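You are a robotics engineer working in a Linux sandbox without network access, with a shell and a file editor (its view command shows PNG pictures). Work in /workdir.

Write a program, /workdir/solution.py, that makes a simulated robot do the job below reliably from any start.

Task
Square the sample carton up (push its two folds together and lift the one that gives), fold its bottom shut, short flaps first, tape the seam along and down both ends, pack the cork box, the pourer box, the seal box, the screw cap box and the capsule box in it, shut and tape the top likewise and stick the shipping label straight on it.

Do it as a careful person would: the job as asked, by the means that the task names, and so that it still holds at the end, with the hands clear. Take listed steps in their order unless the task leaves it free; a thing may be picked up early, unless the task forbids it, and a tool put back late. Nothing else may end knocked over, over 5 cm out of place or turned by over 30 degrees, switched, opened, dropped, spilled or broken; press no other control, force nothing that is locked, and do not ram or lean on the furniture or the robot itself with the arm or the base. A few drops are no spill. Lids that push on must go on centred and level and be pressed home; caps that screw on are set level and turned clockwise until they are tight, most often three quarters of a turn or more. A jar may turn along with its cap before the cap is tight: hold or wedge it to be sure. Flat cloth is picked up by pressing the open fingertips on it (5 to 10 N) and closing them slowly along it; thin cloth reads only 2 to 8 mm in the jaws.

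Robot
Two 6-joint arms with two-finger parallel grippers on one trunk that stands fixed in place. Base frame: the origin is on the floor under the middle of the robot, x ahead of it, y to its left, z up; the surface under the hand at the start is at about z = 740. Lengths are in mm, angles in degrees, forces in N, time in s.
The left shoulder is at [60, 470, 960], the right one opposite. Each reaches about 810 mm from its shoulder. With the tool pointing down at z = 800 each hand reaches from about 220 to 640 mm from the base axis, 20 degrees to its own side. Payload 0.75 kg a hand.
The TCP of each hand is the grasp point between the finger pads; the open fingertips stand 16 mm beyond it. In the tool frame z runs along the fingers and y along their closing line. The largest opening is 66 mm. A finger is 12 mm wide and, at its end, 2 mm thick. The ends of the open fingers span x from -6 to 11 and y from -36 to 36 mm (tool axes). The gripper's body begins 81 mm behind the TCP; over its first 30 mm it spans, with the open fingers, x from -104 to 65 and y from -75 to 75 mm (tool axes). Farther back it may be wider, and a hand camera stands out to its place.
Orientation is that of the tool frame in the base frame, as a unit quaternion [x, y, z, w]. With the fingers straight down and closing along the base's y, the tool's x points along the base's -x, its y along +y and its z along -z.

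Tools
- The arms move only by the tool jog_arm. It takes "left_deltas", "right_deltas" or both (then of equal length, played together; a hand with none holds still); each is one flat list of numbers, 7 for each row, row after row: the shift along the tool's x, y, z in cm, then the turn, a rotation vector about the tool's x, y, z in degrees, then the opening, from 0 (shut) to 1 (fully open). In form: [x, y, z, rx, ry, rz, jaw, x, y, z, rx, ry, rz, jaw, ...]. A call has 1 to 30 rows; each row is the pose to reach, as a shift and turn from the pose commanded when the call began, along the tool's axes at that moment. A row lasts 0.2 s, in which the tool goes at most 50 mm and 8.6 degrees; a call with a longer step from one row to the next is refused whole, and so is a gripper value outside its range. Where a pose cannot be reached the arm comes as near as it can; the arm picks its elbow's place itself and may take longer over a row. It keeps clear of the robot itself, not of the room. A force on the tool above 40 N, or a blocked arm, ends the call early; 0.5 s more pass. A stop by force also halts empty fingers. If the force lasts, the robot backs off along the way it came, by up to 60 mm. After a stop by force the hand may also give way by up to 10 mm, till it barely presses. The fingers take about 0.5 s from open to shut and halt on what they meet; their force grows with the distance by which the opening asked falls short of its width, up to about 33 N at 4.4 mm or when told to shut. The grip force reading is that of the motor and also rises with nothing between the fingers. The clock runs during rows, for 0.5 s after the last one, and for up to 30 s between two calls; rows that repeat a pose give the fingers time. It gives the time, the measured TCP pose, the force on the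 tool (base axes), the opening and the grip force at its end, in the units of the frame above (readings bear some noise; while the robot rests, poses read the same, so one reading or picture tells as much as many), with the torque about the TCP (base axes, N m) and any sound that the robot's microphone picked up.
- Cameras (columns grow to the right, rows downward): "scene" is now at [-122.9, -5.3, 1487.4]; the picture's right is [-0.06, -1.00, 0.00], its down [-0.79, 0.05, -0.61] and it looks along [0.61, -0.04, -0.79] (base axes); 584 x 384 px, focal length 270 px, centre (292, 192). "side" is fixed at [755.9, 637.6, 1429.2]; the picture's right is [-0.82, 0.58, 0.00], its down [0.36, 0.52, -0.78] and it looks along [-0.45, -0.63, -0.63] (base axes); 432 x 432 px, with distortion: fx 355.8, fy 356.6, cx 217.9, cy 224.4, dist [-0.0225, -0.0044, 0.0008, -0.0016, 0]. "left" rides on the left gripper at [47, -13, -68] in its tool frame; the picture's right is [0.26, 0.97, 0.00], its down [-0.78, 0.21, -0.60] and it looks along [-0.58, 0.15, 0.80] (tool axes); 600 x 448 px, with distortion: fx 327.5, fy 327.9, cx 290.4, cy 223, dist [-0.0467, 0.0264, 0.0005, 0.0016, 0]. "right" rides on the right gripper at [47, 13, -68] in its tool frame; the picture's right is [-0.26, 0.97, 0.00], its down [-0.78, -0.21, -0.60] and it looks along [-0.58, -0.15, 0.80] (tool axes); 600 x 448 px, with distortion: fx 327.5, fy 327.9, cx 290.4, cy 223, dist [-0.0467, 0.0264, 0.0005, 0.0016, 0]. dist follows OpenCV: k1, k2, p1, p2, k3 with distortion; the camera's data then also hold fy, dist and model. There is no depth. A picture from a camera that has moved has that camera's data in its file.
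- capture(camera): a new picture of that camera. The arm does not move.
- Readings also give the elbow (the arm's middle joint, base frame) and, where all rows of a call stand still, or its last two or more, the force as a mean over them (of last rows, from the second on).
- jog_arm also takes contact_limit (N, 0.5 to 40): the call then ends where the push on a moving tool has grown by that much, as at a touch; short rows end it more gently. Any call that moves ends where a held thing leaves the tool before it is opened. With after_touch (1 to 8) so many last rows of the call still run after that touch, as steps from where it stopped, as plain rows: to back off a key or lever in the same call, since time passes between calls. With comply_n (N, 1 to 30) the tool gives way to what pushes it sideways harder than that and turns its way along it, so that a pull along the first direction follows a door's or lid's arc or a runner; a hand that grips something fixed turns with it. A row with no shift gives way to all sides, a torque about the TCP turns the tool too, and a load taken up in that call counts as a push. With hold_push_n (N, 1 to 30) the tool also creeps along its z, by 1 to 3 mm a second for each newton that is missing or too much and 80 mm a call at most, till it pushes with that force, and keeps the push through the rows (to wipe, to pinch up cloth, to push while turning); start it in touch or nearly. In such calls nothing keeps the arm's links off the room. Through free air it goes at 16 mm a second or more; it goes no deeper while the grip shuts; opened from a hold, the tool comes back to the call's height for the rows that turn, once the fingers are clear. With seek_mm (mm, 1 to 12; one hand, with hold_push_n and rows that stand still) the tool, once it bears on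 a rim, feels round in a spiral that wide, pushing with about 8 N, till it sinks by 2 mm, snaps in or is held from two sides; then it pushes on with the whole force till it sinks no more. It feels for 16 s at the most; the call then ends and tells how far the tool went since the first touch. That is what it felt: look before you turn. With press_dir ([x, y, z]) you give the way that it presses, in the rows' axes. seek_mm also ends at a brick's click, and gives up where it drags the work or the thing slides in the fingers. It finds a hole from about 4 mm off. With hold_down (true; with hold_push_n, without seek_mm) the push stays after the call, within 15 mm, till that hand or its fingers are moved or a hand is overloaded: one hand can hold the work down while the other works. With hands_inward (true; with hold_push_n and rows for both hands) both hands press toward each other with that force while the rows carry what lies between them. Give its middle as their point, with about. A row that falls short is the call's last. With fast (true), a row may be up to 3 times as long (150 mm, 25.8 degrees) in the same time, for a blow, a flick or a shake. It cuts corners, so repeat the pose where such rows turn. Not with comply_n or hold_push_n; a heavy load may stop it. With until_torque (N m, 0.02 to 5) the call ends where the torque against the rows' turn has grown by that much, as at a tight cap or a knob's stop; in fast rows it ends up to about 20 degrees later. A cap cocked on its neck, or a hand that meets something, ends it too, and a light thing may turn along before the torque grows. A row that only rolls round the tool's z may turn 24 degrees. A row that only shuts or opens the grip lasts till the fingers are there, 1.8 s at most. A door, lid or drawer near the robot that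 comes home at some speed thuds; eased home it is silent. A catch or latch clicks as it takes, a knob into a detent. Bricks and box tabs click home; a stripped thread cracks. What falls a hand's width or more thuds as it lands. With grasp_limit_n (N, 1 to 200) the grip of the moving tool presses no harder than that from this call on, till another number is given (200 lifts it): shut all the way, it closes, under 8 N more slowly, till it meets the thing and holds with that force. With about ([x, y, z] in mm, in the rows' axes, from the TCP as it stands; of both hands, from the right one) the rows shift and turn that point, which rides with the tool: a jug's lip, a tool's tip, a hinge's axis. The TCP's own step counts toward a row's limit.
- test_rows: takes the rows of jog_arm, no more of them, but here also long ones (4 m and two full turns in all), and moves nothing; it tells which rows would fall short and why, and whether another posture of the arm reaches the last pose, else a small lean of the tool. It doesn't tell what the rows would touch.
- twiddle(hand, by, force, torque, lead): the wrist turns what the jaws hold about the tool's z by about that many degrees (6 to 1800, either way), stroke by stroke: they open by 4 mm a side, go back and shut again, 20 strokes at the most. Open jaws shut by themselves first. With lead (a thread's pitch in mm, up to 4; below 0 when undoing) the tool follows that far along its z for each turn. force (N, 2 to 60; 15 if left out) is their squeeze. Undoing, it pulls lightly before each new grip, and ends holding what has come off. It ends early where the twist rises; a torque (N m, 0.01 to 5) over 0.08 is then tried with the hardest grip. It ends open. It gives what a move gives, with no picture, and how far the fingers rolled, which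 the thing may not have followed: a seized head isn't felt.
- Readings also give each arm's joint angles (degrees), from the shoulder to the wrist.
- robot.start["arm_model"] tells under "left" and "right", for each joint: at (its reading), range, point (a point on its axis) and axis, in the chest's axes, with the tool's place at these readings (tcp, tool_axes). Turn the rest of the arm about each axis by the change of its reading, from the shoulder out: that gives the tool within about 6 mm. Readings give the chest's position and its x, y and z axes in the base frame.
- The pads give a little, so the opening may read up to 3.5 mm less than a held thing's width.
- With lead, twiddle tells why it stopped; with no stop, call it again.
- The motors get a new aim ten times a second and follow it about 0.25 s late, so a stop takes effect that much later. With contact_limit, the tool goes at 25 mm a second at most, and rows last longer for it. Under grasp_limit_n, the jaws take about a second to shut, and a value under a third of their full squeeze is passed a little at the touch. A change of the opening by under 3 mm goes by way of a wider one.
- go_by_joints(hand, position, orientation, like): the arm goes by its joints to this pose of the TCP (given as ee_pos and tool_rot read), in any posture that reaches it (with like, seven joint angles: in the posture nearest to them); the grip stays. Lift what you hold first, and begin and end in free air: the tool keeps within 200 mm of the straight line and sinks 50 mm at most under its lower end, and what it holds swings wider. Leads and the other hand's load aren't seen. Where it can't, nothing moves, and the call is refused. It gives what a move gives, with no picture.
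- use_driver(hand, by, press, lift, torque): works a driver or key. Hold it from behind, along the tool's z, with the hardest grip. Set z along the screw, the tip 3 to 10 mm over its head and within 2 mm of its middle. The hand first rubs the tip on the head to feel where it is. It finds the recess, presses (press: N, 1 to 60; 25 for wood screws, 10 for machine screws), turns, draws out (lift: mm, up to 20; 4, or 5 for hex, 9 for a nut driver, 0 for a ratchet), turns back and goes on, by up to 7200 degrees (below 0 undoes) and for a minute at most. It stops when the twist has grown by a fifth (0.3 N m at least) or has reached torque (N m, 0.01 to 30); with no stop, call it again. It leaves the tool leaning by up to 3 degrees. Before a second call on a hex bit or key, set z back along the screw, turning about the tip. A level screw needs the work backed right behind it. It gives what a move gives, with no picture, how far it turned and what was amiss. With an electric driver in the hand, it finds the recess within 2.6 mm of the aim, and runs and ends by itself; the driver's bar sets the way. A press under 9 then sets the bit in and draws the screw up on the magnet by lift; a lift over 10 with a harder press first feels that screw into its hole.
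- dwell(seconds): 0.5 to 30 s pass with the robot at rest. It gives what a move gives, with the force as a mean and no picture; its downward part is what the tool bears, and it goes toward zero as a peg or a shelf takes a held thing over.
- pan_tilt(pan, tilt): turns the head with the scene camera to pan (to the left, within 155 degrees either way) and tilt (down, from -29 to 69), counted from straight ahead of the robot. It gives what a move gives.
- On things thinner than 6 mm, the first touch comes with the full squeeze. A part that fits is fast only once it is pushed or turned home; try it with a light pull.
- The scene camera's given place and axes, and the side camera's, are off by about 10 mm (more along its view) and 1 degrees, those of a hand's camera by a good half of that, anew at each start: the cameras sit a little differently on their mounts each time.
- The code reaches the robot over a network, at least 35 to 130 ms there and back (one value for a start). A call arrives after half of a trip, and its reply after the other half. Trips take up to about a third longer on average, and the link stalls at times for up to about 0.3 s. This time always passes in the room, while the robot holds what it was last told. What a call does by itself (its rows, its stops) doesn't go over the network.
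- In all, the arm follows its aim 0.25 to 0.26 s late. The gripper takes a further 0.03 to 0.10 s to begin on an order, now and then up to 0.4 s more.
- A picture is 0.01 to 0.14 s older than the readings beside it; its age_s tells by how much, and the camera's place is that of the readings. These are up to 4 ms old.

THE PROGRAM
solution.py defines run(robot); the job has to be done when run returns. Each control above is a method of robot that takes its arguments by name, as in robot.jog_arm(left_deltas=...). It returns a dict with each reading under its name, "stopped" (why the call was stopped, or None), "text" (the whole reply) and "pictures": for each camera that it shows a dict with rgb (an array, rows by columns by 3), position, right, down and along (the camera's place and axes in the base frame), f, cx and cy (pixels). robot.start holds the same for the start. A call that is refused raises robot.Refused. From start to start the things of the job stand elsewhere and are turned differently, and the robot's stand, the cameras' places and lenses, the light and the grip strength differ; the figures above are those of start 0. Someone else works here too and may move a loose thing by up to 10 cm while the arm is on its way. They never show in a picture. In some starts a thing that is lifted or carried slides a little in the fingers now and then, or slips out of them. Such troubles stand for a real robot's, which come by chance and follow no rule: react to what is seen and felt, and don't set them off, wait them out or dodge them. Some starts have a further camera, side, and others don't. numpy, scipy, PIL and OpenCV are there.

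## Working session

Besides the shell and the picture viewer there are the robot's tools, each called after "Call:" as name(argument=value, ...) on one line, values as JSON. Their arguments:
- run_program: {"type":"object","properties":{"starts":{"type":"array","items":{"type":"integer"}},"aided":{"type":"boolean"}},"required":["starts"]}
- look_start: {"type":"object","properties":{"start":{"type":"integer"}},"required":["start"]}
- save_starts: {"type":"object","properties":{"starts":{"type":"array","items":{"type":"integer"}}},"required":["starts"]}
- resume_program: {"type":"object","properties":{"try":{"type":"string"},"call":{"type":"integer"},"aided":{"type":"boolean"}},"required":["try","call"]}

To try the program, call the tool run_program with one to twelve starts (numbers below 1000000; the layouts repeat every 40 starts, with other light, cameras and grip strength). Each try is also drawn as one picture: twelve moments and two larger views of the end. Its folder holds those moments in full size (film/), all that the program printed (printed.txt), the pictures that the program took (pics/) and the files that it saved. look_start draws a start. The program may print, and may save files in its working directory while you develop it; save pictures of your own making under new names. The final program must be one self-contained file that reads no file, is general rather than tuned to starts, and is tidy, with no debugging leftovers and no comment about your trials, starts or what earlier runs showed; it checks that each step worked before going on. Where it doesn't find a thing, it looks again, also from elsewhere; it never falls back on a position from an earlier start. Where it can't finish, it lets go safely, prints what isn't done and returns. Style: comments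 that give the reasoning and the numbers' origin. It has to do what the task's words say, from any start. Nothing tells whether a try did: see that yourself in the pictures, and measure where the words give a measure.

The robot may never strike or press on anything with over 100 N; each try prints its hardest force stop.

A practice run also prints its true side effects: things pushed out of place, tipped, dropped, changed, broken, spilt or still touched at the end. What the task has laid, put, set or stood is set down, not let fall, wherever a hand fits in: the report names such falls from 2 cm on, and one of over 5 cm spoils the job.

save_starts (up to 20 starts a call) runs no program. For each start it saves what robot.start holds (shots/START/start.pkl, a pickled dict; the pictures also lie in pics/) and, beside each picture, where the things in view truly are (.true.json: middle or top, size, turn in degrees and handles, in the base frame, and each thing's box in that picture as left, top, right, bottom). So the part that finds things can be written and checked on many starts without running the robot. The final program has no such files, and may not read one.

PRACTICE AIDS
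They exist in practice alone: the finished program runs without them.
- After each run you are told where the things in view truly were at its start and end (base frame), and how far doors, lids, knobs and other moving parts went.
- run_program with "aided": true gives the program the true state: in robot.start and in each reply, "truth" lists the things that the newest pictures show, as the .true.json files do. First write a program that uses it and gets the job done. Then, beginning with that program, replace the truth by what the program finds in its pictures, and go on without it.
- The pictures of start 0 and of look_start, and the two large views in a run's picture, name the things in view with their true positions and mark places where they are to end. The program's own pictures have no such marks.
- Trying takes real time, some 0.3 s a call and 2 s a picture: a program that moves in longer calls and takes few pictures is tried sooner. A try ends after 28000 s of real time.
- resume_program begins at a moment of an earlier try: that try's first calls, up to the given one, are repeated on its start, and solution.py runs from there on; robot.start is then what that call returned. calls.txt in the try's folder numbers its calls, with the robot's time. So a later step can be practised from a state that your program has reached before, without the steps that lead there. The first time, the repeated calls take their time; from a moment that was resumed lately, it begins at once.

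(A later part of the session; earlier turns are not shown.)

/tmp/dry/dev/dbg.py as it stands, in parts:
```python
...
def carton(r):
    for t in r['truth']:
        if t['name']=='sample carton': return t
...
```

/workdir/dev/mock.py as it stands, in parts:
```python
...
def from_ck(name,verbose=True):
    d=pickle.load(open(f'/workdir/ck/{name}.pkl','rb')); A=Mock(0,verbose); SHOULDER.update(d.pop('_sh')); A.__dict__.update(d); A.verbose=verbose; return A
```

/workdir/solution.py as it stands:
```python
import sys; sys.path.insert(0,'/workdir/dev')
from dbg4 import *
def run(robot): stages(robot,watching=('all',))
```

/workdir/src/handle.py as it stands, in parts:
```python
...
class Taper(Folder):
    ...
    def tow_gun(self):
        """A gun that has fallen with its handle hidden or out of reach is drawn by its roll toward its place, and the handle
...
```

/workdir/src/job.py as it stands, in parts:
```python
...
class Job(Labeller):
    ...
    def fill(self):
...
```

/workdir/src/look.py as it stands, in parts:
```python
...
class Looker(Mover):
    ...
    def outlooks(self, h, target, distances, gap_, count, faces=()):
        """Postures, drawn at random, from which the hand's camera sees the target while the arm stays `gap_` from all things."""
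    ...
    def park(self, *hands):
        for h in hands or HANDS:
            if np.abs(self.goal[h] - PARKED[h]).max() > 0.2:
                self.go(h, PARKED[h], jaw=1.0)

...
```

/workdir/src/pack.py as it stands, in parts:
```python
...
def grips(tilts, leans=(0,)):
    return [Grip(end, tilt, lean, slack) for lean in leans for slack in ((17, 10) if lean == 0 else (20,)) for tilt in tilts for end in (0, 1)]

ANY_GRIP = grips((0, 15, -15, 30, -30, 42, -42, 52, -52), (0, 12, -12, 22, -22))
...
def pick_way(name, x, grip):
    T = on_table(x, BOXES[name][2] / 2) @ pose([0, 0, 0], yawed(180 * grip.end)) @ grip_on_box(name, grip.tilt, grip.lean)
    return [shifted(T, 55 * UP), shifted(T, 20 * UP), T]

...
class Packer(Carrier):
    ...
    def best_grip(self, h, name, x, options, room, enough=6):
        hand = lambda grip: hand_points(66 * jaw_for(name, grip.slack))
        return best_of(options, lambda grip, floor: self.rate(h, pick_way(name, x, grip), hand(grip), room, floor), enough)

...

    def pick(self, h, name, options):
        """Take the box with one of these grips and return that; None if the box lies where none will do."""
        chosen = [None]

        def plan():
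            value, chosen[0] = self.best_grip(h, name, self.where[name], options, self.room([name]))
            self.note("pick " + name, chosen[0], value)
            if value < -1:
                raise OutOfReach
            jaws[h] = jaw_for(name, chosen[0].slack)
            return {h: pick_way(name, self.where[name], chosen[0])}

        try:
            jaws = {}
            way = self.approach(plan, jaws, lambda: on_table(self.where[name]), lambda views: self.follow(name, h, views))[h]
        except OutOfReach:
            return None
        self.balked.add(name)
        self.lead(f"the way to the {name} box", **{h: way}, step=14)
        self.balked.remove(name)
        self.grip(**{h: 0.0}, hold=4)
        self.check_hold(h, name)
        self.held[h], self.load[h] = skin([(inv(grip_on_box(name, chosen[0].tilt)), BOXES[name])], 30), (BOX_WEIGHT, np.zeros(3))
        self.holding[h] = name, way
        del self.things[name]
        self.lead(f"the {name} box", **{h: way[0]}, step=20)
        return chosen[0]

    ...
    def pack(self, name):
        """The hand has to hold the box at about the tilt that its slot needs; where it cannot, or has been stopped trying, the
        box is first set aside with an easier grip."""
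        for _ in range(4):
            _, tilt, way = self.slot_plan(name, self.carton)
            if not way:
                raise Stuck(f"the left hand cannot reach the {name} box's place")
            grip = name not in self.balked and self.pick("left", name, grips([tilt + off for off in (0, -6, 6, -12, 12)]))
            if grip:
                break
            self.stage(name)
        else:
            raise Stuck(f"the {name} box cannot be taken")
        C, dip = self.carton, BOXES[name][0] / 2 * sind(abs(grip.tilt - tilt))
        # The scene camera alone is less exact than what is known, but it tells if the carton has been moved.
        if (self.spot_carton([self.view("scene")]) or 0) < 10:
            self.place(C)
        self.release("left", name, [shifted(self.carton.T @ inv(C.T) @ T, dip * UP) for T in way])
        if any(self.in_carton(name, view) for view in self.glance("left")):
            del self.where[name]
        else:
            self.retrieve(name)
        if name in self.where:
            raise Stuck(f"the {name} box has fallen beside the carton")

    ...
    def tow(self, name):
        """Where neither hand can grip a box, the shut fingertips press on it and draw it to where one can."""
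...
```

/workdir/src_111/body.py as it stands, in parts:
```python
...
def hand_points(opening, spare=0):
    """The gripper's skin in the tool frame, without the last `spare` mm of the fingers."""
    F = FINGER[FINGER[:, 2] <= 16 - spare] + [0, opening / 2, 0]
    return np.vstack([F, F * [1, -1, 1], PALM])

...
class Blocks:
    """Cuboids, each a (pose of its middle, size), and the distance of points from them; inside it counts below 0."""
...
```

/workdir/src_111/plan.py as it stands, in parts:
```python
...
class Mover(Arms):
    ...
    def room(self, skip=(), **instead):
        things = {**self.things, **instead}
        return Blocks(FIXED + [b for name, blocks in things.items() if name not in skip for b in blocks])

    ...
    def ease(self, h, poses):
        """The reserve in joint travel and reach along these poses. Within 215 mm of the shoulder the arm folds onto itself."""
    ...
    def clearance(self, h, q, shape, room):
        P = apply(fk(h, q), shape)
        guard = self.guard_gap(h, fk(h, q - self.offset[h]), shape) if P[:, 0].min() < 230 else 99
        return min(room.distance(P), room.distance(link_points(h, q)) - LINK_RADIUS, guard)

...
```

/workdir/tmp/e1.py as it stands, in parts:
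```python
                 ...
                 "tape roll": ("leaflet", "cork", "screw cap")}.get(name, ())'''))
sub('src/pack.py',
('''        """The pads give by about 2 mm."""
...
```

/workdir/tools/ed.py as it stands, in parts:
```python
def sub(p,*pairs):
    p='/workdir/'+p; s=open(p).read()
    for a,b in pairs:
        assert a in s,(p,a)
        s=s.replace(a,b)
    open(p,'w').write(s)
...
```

```bash
cd /workdir; cat dev/dbg4.py; ls ck | grep ^112; grep -n -i -B12 -A6 "trouble" runs/112_start262/log.txt | cut -c1-220 | head -60; grep -n -i "stop" runs/112_start262/log.txt | cut -c1-250 | head; grep -n "pick seal" runs/112_start238/log.txt; sed -n 288,303p runs/111_start262/calls.txt
```

```text
"""stage runner with checkpoints and truth logging"""
import sys; sys.path[:0]=['/workdir/src','/workdir/dev']
import os; os.environ['OMP_NUM_THREADS']=os.environ['OPENBLAS_NUM_THREADS']='1'
from dbg3 import *
from job import *
import traceback
cv2.setNumThreads(1)
STAGES=['survey','lay_out','square','close_bottom','seal','turn_over','fill','close_top','seal','label']
def truth_line(truth):
    try:
        C,F,th=true_carton(truth)
        return f"c{F[:3,3].round().astype(int).tolist()} yaw {C.yaw:.1f} tilt {np.degrees(np.arccos(min(1,abs(F[2,1])))):.1f} th {th:.1f} {np.round(C.flaps).astype(int).tolist()}"
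    except Exception as e: return 'no truth'
class L(Logged,Job):
    watching=()
    def watch(s,tag):
        line=' '.join(f"{h[0]}F{force_at(s,h).round(1).tolist()}{(apply(s.tcp(h),s.point[h])-apply(s.want(h),s.point[h])).round().astype(int).tolist()}".replace(' ','') for h in HANDS)
        if s.stage_name in s.watching or 'all' in s.watching:
            s.view('scene'); line+=' '+truth_line(s.truth)+s.true_roller()
        log(s.calls,'  watch',tag,line)
    def nothing(s): pass
    def true_roller(s):
        g=[t for t in s.truth or [] if 'gun' in t['name']]
        if not g or not len(s.held['right']): return ''
        c,hd=np.array(g[0]['centre']),np.array(g[0]['handles'][0]); G=s.tcp('right')@inv(s.gun)
        R=Rot.align_vectors([unit(c-hd),G[:3,1]],[unit([92.,-18,0]),[0,1,0]],weights=[100,1])[0].as_matrix()
        return f" roller {apply(inv(s.carton.T),c-R@[-141.5,-52,0]).round().astype(int).tolist()} op {s.opening('right')}"
    def fit_carton(s,views,*a):
        f=Job.fit_carton(s,views,*a)
        if s.truth: log(s.calls,'   true',truth_line(s.truth))
        return f
def stages(robot,first=0,last=99,ck=None,cls=L,watching=(),todo=None):
    A=load(cls,robot,ck) if ck else cls(robot)
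    A.watching=watching
    for i,name in enumerate(STAGES):
        if not first<=i<=last: continue
        A.stage_name=name; log(A.calls,'=====',i,name,'t',A.last['t'],'cpu',round(time.process_time()))
        try: getattr(A,name)()
        except Exception as e:
            log(traceback.format_exc()); print('FAILED',name,repr(e)); break
        save(A,f's{i}')
    return A
112_start238_s0.pkl
112_start238_s1.pkl
112_start238_s2.pkl
112_start238_s3.pkl
112_start238_s4.pkl
112_start238_s5.pkl
112_start238_s6.pkl
112_start238_s7.pkl
112_start238_s8.pkl
112_start238_s9.pkl
112_start262_s0.pkl
112_start262_s1.pkl
112_start262_s2.pkl
112_start262_s3.pkl
112_start262_s4.pkl
112_start262_s5.pkl
112_start262_s6.pkl
112_start262_s7.pkl
112_start262_s8.pkl
112_start262_s9.pkl
214-446   watch over lF[0.5,-0.9,-0.1][0,1,0] rF[-0.3,-0.1,-1.1][1,0,3] no truth
215-448   watch down lF[1.7,-4.0,-3.9][2,-1,8] rF[-0.2,-0.2,-1.4][1,0,3] no truth
216-452 v190 pick pourer Grip(end=1, tilt=34, lean=0, slack=17) 5.9
217-458 v192 spot pourer [450. 308. 148.] 95.2
218-462 v193 carton [356.5 -41.8 -80.3  -1.    1.2   0.1  -1.1   0.5] 65.4
219-466   watch over lF[-0.1,0.1,0.2][0,0,-1] rF[0.4,-0.4,-1.7][0,0,4] no truth
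220-468   watch down lF[0.1,-0.7,-0.7][1,0,2] rF[0.4,-0.4,-1.7][0,0,4] no truth
221-472 v197 pick seal Grip(end=1, tilt=-14, lean=0, slack=17) 1.2
222-473   force {'left': [8.6, -3.3, 34.5]}
223-474 REPLY stopped in row 2 (left hand): the force on the tool passed its limit at 44 N (the readings are from after the stop); the commanded pose is now the measured one []
224-476 v199 spot seal [549. 108.   2.] 100.0
225-477 REPLY stopped in row 6 (left hand): the force on the tool passed its limit at 40 N (the readings are from after the stop); the commanded pose is now the measured one []
226:477 v199 trouble the way to the seal box does not give None
227-483 v200 spot gun [ 701. -590.   -0.] 90.7
228-483 v200 spot label [655.  96.  -3.] 100.0
229-483 v200 spot seal [549. 108.   2.] None
230-483 v200 spot screw cap [357. 399.   2.] 95.8
231-483 v200 spot capsule [336. 297.  90.] 87.5
232-483 v200 carton [359.5 -41.  -80.5  -1.1   1.2   0.1  -1.2  -2.9] 72.4
55:176 REPLY stopped in row 2 (left hand): the force on the tool passed its limit at 40 N (the readings are from after the stop); the commanded pose is now the measured one []
223:474 REPLY stopped in row 2 (left hand): the force on the tool passed its limit at 44 N (the readings are from after the stop); the commanded pose is now the measured one []
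225:477 REPLY stopped in row 6 (left hand): the force on the tool passed its limit at 40 N (the readings are from after the stop); the commanded pose is now the measured one []
287:630 REPLY stopped in row 4 (left hand): the held thing left the tool; the commanded pose is now the measured one []
38:104 v41 pick seal Grip(end=1, tilt=-30, lean=0, slack=10) 6.2
44:128 v47 pick seal Grip(end=0, tilt=0, lean=0, slack=17) 10.0
224:472 v202 pick seal Grip(end=0, tilt=-8, lean=0, slack=17) 9.6
288 541.9 s jog_arm
289 542.0 s capture
290 542.1 s capture
291 545.3 s jog_arm
292 545.4 s capture
293 545.5 s capture
294 547.5 s jog_arm
295 547.6 s capture
296 547.8 s capture
297 550.5 s jog_arm
298 552.9 s jog_arm
299 554.4 s jog_arm
300 559.1 s jog_arm
301 559.2 s capture
302 559.5 s capture
303 563.1 s jog_arm
```

```bash
cd /workdir; export OMP_NUM_THREADS=1 OPENBLAS_NUM_THREADS=1; sed -n 20,100p src/plan.py; sed -n 50,56p runs/112_start262/log.txt | cut -c1-200; sed -n 233,240p runs/112_start262/log.txt | cut -c1-200; cat tmp/d1.py; cat > tmp/p262.py <<'E'
import sys; sys.path[:0]=['/workdir/dev']
from mock import *
A=from_ck('112_start262_s5'); x=A.where['seal']; print(x,A.where['label'])
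g=Grip(1,-14,0,17); way=pick_way('seal',x,g); hp=hand_points(62)
print('ease',A.ease('left',way))
for n,b in A.things.items():
    print(n,[round(A.clearance('left',ik('left',T),hp,Blocks(b)),1) for T in way])
print([np.degrees(ik('left',T)).round() for T in way])
print(A.best_grip('left','seal',x,ANY_GRIP,A.room(['seal'])))
E
python tmp/p262.py; grep -h "pick " runs/1*/log.txt | awk '{v=$NF; if (v<3) print FILENAME, $0}' | cut -c1-120 | tail -30
```

```text
        if top >= enough:
            break
    return top, best

def least(value, floor, checks):
    """The least of value and what the checks give; they are costly, so it stops once that is down to the floor."""
    for check in checks:
        if value > floor:
            value = min(value, check())
    return value

class Mover(Arms):
    """Knows what stands on the table, as blocks, and finds ways that keep clear of it."""
    def __init__(self, robot):
        super().__init__(robot)
        self.things = {}
        self.held = {h: np.zeros((0, 3)) for h in HANDS}

    def room(self, skip=(), **instead):
        things = {**self.things, **instead}
        return Blocks(FIXED + [b for name, blocks in things.items() if name not in skip for b in blocks])

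    def shape(self, h, opening=None, spare=0):
        return np.vstack([hand_points(66 * self.jaw[h] if opening is None else opening, spare), self.held[h]])

    def ease(self, h, poses):
        """The reserve in joint travel and reach along these poses. Within 215 mm of the shoulder the arm folds onto itself."""
        worst, last = 99.0, None
        for T in poses:
            q, d = ik(h, T), np.linalg.norm(wrist(h, T))
            if q is None or (last is not None and np.abs(q - last).max() > 1.6):
                return -50 - abs(d - 400) / 10
            worst, last = min(worst, margin(q - self.offset[h]), (REACH - d) / 1.5, (d - 215) / 2), q
        return worst

    def clearance(self, h, q, shape, room):
        P = apply(fk(h, q), shape)
        guard = self.guard_gap(h, fk(h, q - self.offset[h]), shape) if P[:, 0].min() < 230 else 99
        return min(room.distance(P), room.distance(link_points(h, q)) - LINK_RADIUS, guard)

    def guard_gap(self, h, sent, shape):
        return GUARDED.distance(apply(sent, shape) + RATED_SHOULDER[h] - SHOULDER[h])

    def apart(self, h, q, shape, q2=None):
        """The gap to the other arm."""
        o = OTHER[h]
        q2 = self.goal[o] if q2 is None else q2
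        mine, its = apply(fk(h, q), shape), apply(fk(o, q2), self.shape(o))
        a, b = link_points(h, q), link_points(o, q2)
        return min(cdist(mine, its).min() - 4, cdist(mine, b).min() - LINK_RADIUS, cdist(a, its).min() - LINK_RADIUS, cdist(a, b).min() - 2 * LINK_RADIUS)

    def rate(self, h, poses, shape, room, floor=-99, other=None):
        """The reserve along these poses, counting 3 mm for the errors of sight and tracking. other: the other arm's posture."""
        worst = self.ease(h, poses)
        for T in poses:
            if worst < max(floor, -40):
                break
            q = ik(h, T)
            worst = min(worst, self.clearance(h, q, shape, room) - 3)
            if other is not None:
                worst = min(worst, self.apart(h, q, shape, other) - 8)
        return worst

    def choose(self, what, options, rate, enough=12.0):
        top, option = best_of(options, rate, enough)
        self.note(what, option, top)
        if top < -2:
            raise Stuck(f"there is no way to {what}")
        return option

    def note(self, what, best, top):
        print("  plan", what, best if np.size(np.array(best, object)) < 9 else "", round(top, 1))

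    def route(self, h, goal, opening, slope):
        """Postures through which the arm gets to the goal, or None. A swinging arm cuts corners, so it keeps 22 mm from things;
        near either end, as much as it has there and `slope` more for each mm. It tries the straight way, then ways that first
        back off and rise, then ones through the rest posture."""
        shape, room, start = self.shape(h, opening), self.room(), self.goal[h]
        free = lambda q: min(self.clearance(h, q, shape, room), self.apart(h, q, shape) - 5)
        ends = [(fk(h, q)[:3, 3], free(q) - 1.5) for q in (start, goal)]

157 v52 square the carton [404.95 -84.88 -90.66] 10.5
163 v55 spot flat carton [ 396. -108.  -84.] 93.0
171 v58 spot flat carton [ 395. -109.  -84.] 99.1
173   force {'left': [-12.4, 19.4, 27.2]}
175   force {'left': [-12.9, 20.7, 22.3]}
176 REPLY stopped in row 2 (left hand): the force on the tool passed its limit at 40 N (the readings are from after the stop); the commanded pose is now the measured one []
176 v58 heights ({'left': 0.22004445285615493, 'right': 0.0809671311932334}, {'left': array([-124.4,  -32.7,    4.1]), 'right': array([293.7, -10.3,   9.9])}) None
483 v200 pick seal Grip(end=0, tilt=15, lean=0, slack=17) 5.7
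487 v202 spot seal [548. 107.   2.] 100.0
490 v202 set the seal box aside ((480, 360, 210), Grip(end=0, tilt=15, lean=0, slack=8)) 8.2
493   watch over lF[-0.1,0.1,-0.0][0,0,0] rF[-1.8,0.6,3.1][1,0,-7] no truth
495   watch down lF[0.5,-0.4,-1.2][0,1,1] rF[-1.8,0.6,3.1][1,0,-7] no truth
499 v206 spot seal [480. 362. 210.] 92.9
499 v206 pick seal Grip(end=0, tilt=-8, lean=0, slack=17) 9.6
502 v208 spot seal [480. 361. 210.] 98.9
import sys; sys.path[:0]=['/workdir/dev']
from mock import *
from multiprocessing import Pool
def steps(A): A.lay_out(); A.square(); A.close_bottom(); A.seal(); A.turn_over(); A.fill(); A.close_top(); A.seal(); A.label()
def one(n):
    A,err,t=dry(n,steps,len(sys.argv)==2)
    g=lambda w:[f'{np.round(b if np.ndim(b[0])==0 else b[0]).astype(int).tolist()}:{t:.0f}'.replace(' ','') for a,b,t in A.notes if a.startswith(w) and b is not None]
    return ' '.join(map(str,[n,f'{t:.0f}s',round(A.inside_table(np.array([400,-100]))),'T',*g('tape the'),'B',*g('fold the'),'P',*g('pack the'),'F',*g('square the'),'S',*g('set the'),'D',len([1 for a,b,t in A.notes if a.startswith('draw')]),err]))
if __name__=='__main__':
    for r in Pool(2).imap(one,list(map(int,sys.argv[1:])) or range(40)): print(r,flush=True)
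[544.8 109.4   3.5] [655.2  95.4  -2.9]
ease 6.099143894669244
leaflet [99, 99, 99]
label [37.5, 35.5, 32.1]
pourer [99, 99, 93.9]
seal [34.6, 8.5, 8.5]
screw cap [99, 99, 99]
cork [99, 99, 99]
capsule [99, 99, 99]
carton [4.9, 4.2, 4.2]
gun [99, 99, 99]
[array([-40.,  54.,  50.,  10.,  66., 133.]), array([-40.,  56.,  52.,  11.,  62., 132.]), array([-40.,  58.,  52.,  11.,  60., 132.])]
(7.783141475344792, Grip(end=0, tilt=15, lean=0, slack=17))
- 76 v29 pick seal Grip(end=0, tilt=15, lean=0, slack=17) 2.0
- 92 v35 pick seal Grip(end=0, tilt=42, lean=0, slack=10) 2.7
- 99 v37 pick seal Grip(end=0, tilt=52, lean=0, slack=17) 1.9
- 97 v35 pick seal Grip(end=0, tilt=42, lean=0, slack=17) 2.7
- 104 v41 pick seal Grip(end=0, tilt=0, lean=0, slack=17) 2.6
- 541 v221 pick capsule Grip(end=0, tilt=-12, lean=0, slack=17) -12.3
- 395 v174 pick seal Grip(end=1, tilt=4, lean=0, slack=17) 0.3
- 530 v223 pick capsule Grip(end=0, tilt=-12, lean=0, slack=17) -13.9
- 536 v225 pick capsule Grip(end=1, tilt=0, lean=22, slack=20) -7.9
- 96 v35 pick capsule Grip(end=0, tilt=30, lean=-12, slack=20) 0.1
- 472 v197 pick seal Grip(end=1, tilt=-14, lean=0, slack=17) 1.2
```

```bash
cd /workdir; export OMP_NUM_THREADS=1 OPENBLAS_NUM_THREADS=1; cat > tmp/e2.py <<'E'
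import sys; sys.path.insert(0,'tools')
from ed import sub
sub('src/pack.py',
('''    def pick(self, h, name, options):
        """Take the box with one of these grips and return that; None if the box lies where none will do."""''',
'''    def pick(self, h, name, options, reserve=-1):
        """Take the box with one of these grips and return that; None if the box lies where none has this much reserve."""'''),
('if value < -1:\n                raise OutOfReach','if value < reserve:\n                raise OutOfReach'),
('''where it cannot, or has been stopped trying, the
        box is first set aside with an easier grip."""''','''where it cannot, or only just, or has been
        stopped trying, the box is first set aside with an easier grip."""'''),
('''            grip = name not in self.balked and self.pick("left", name, grips([tilt + off for off in (0, -6, 6, -12, 12)]))
''','''            easiest = self.best_grip("left", name, self.where[name], ANY_GRIP, self.room([name]))[0]
            options = grips([tilt + off for off in (0, -6, 6, -12, 12)])
            grip = name not in self.balked and self.pick("left", name, options, np.clip(easiest - 3, -1, 3))
'''))
E
python tmp/e2.py; cat > tmp/p262.py <<'E'
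import sys; sys.path[:0]=['/workdir/dev']
from mock import *
A=from_ck('112_start262_s5'); A.fill()
A=from_ck('112_start262_s3'); print(A.carton, A.where)
def seek(name,h):
    A.where.pop(name); print('peek',np.degrees(A.outlooks(h,[*A.carton.at(280,0,0)[:2],TABLE+20],(280,460),45,1)[0]).round()); A.put(name,[660,-360,0])
A.seek=seek; A.park(); A.tow_gun(); print(A.where,A.things.keys())
A=from_ck('112_start238_s1'); A.tow('seal')
E
time python tmp/p262.py & (time python tmp/d1.py 38 22 > tmp/d1.out) & python tools/build.py; wait; cat tmp/d1.out; python -m pyflakes solution.py 2>&1 | head; python -c "import solution"; wc -l solution.py
```

```text
2828 lines
   pick cork Grip(end=0, tilt=33, lean=0, slack=17) 8.3
   pick pourer Grip(end=1, tilt=34, lean=0, slack=17) 5.9
   pick seal Grip(end=1, tilt=-14, lean=0, slack=17) 1.2
   pick seal Grip(end=0, tilt=15, lean=0, slack=17) 7.8
   set the seal box aside ((480, 360, 210), Grip(end=0, tilt=15, lean=0, slack=8)) 8.2
   pick seal Grip(end=0, tilt=-8, lean=0, slack=17) 9.6
   pick screw cap Grip(end=0, tilt=0, lean=0, slack=17) 9.8
   pick capsule Grip(end=0, tilt=0, lean=0, slack=17) 16.0
<body.Carton object at 0x7f02b206ed50> {'leaflet': array([ 812.9, -226.3,   -0. ]), 'label': array([653.9,  98. ,  -2.3]), 'gun': array([ 691.2, -587.7,   -0.7]), 'cork': array([515.4, 379.2,  30.6]), 'pourer': array([447.8, 305.6, 146.8]), 'seal': array([545.1, 109.2,   3.8]), 'screw cap': array([357.2, 399.5,   2.4]), 'capsule': array([336.7, 296.9,  90.1])}
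peek [  21.   18.   68.  -37.   82. -115.]
   draw the tape gun nearer (array([-168.9, -191.2]), (25, 55, 0)) 24.8
{'leaflet': array([ 812.9, -226.3,   -0. ]), 'label': array([653.9,  98. ,  -2.3]), 'gun': array([ 691.2, -587.7,   -0.7]), 'cork': array([515.4, 379.2,  30.6]), 'pourer': array([447.8, 305.6, 146.8]), 'seal': array([545.1, 109.2,   3.8]), 'screw cap': array([357.2, 399.5,   2.4]), 'capsule': array([336.7, 296.9,  90.1]), 'tape roll': array([ 491.1, -551.2,    0. ])} dict_keys(['leaflet', 'label', 'pourer', 'seal', 'screw cap', 'cork', 'capsule', 'carton'])
   draw the seal box nearer ('left', array([ 0., 90.]), 0, 55, 0) 7.6
38 41s 147 T [385,-190,-49]:9 B [360,-130,-90]:17 P [355,-40,-77,1]:8 F [380,-100,-90]:11 S [400,360,0]:12 [500,340,90]:9 [300,320,90]:11 [280,120,270]:9 [580,360,0]:9 D 0 
22 47s 104 T [400,-190,-49]:6 B [405,-130,-90]:13 P [355,-40,-77,1]:8 F [400,-80,-90]:11 S [360,400,0]:10 [520,380,60]:12 [340,300,90]:10 [480,420,0]:8 D 0 
python3.13: No module named pyflakes
2827 solution.py
real	0m31.251s
user	0m17.954s
sys	0m0.573s

real	0m48.526s
user	1m6.467s
sys	0m0.318s
```

```bash
cd /workdir; cp solution.py final_113.py; rm -rf src_113; cp -r src src_113; head -c 600 solution.py
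```

```text
"""Squares a flat carton, shuts and tapes its bottom, packs five boxes in it, shuts and tapes its top and labels it.

The arms are soft and their readings are some degrees off, so the program first calibrates them and the cameras on the flat
carton's outline, and then sends each pose with the sag and the wanted push added in. Every way is checked beforehand against
the joints' ranges and a model of the things on the table. Each thing is looked at again just before it is touched, and each
step is checked afterwards, by the jaws' opening, by how far the hands lag, or in pictures. A step that fai
```

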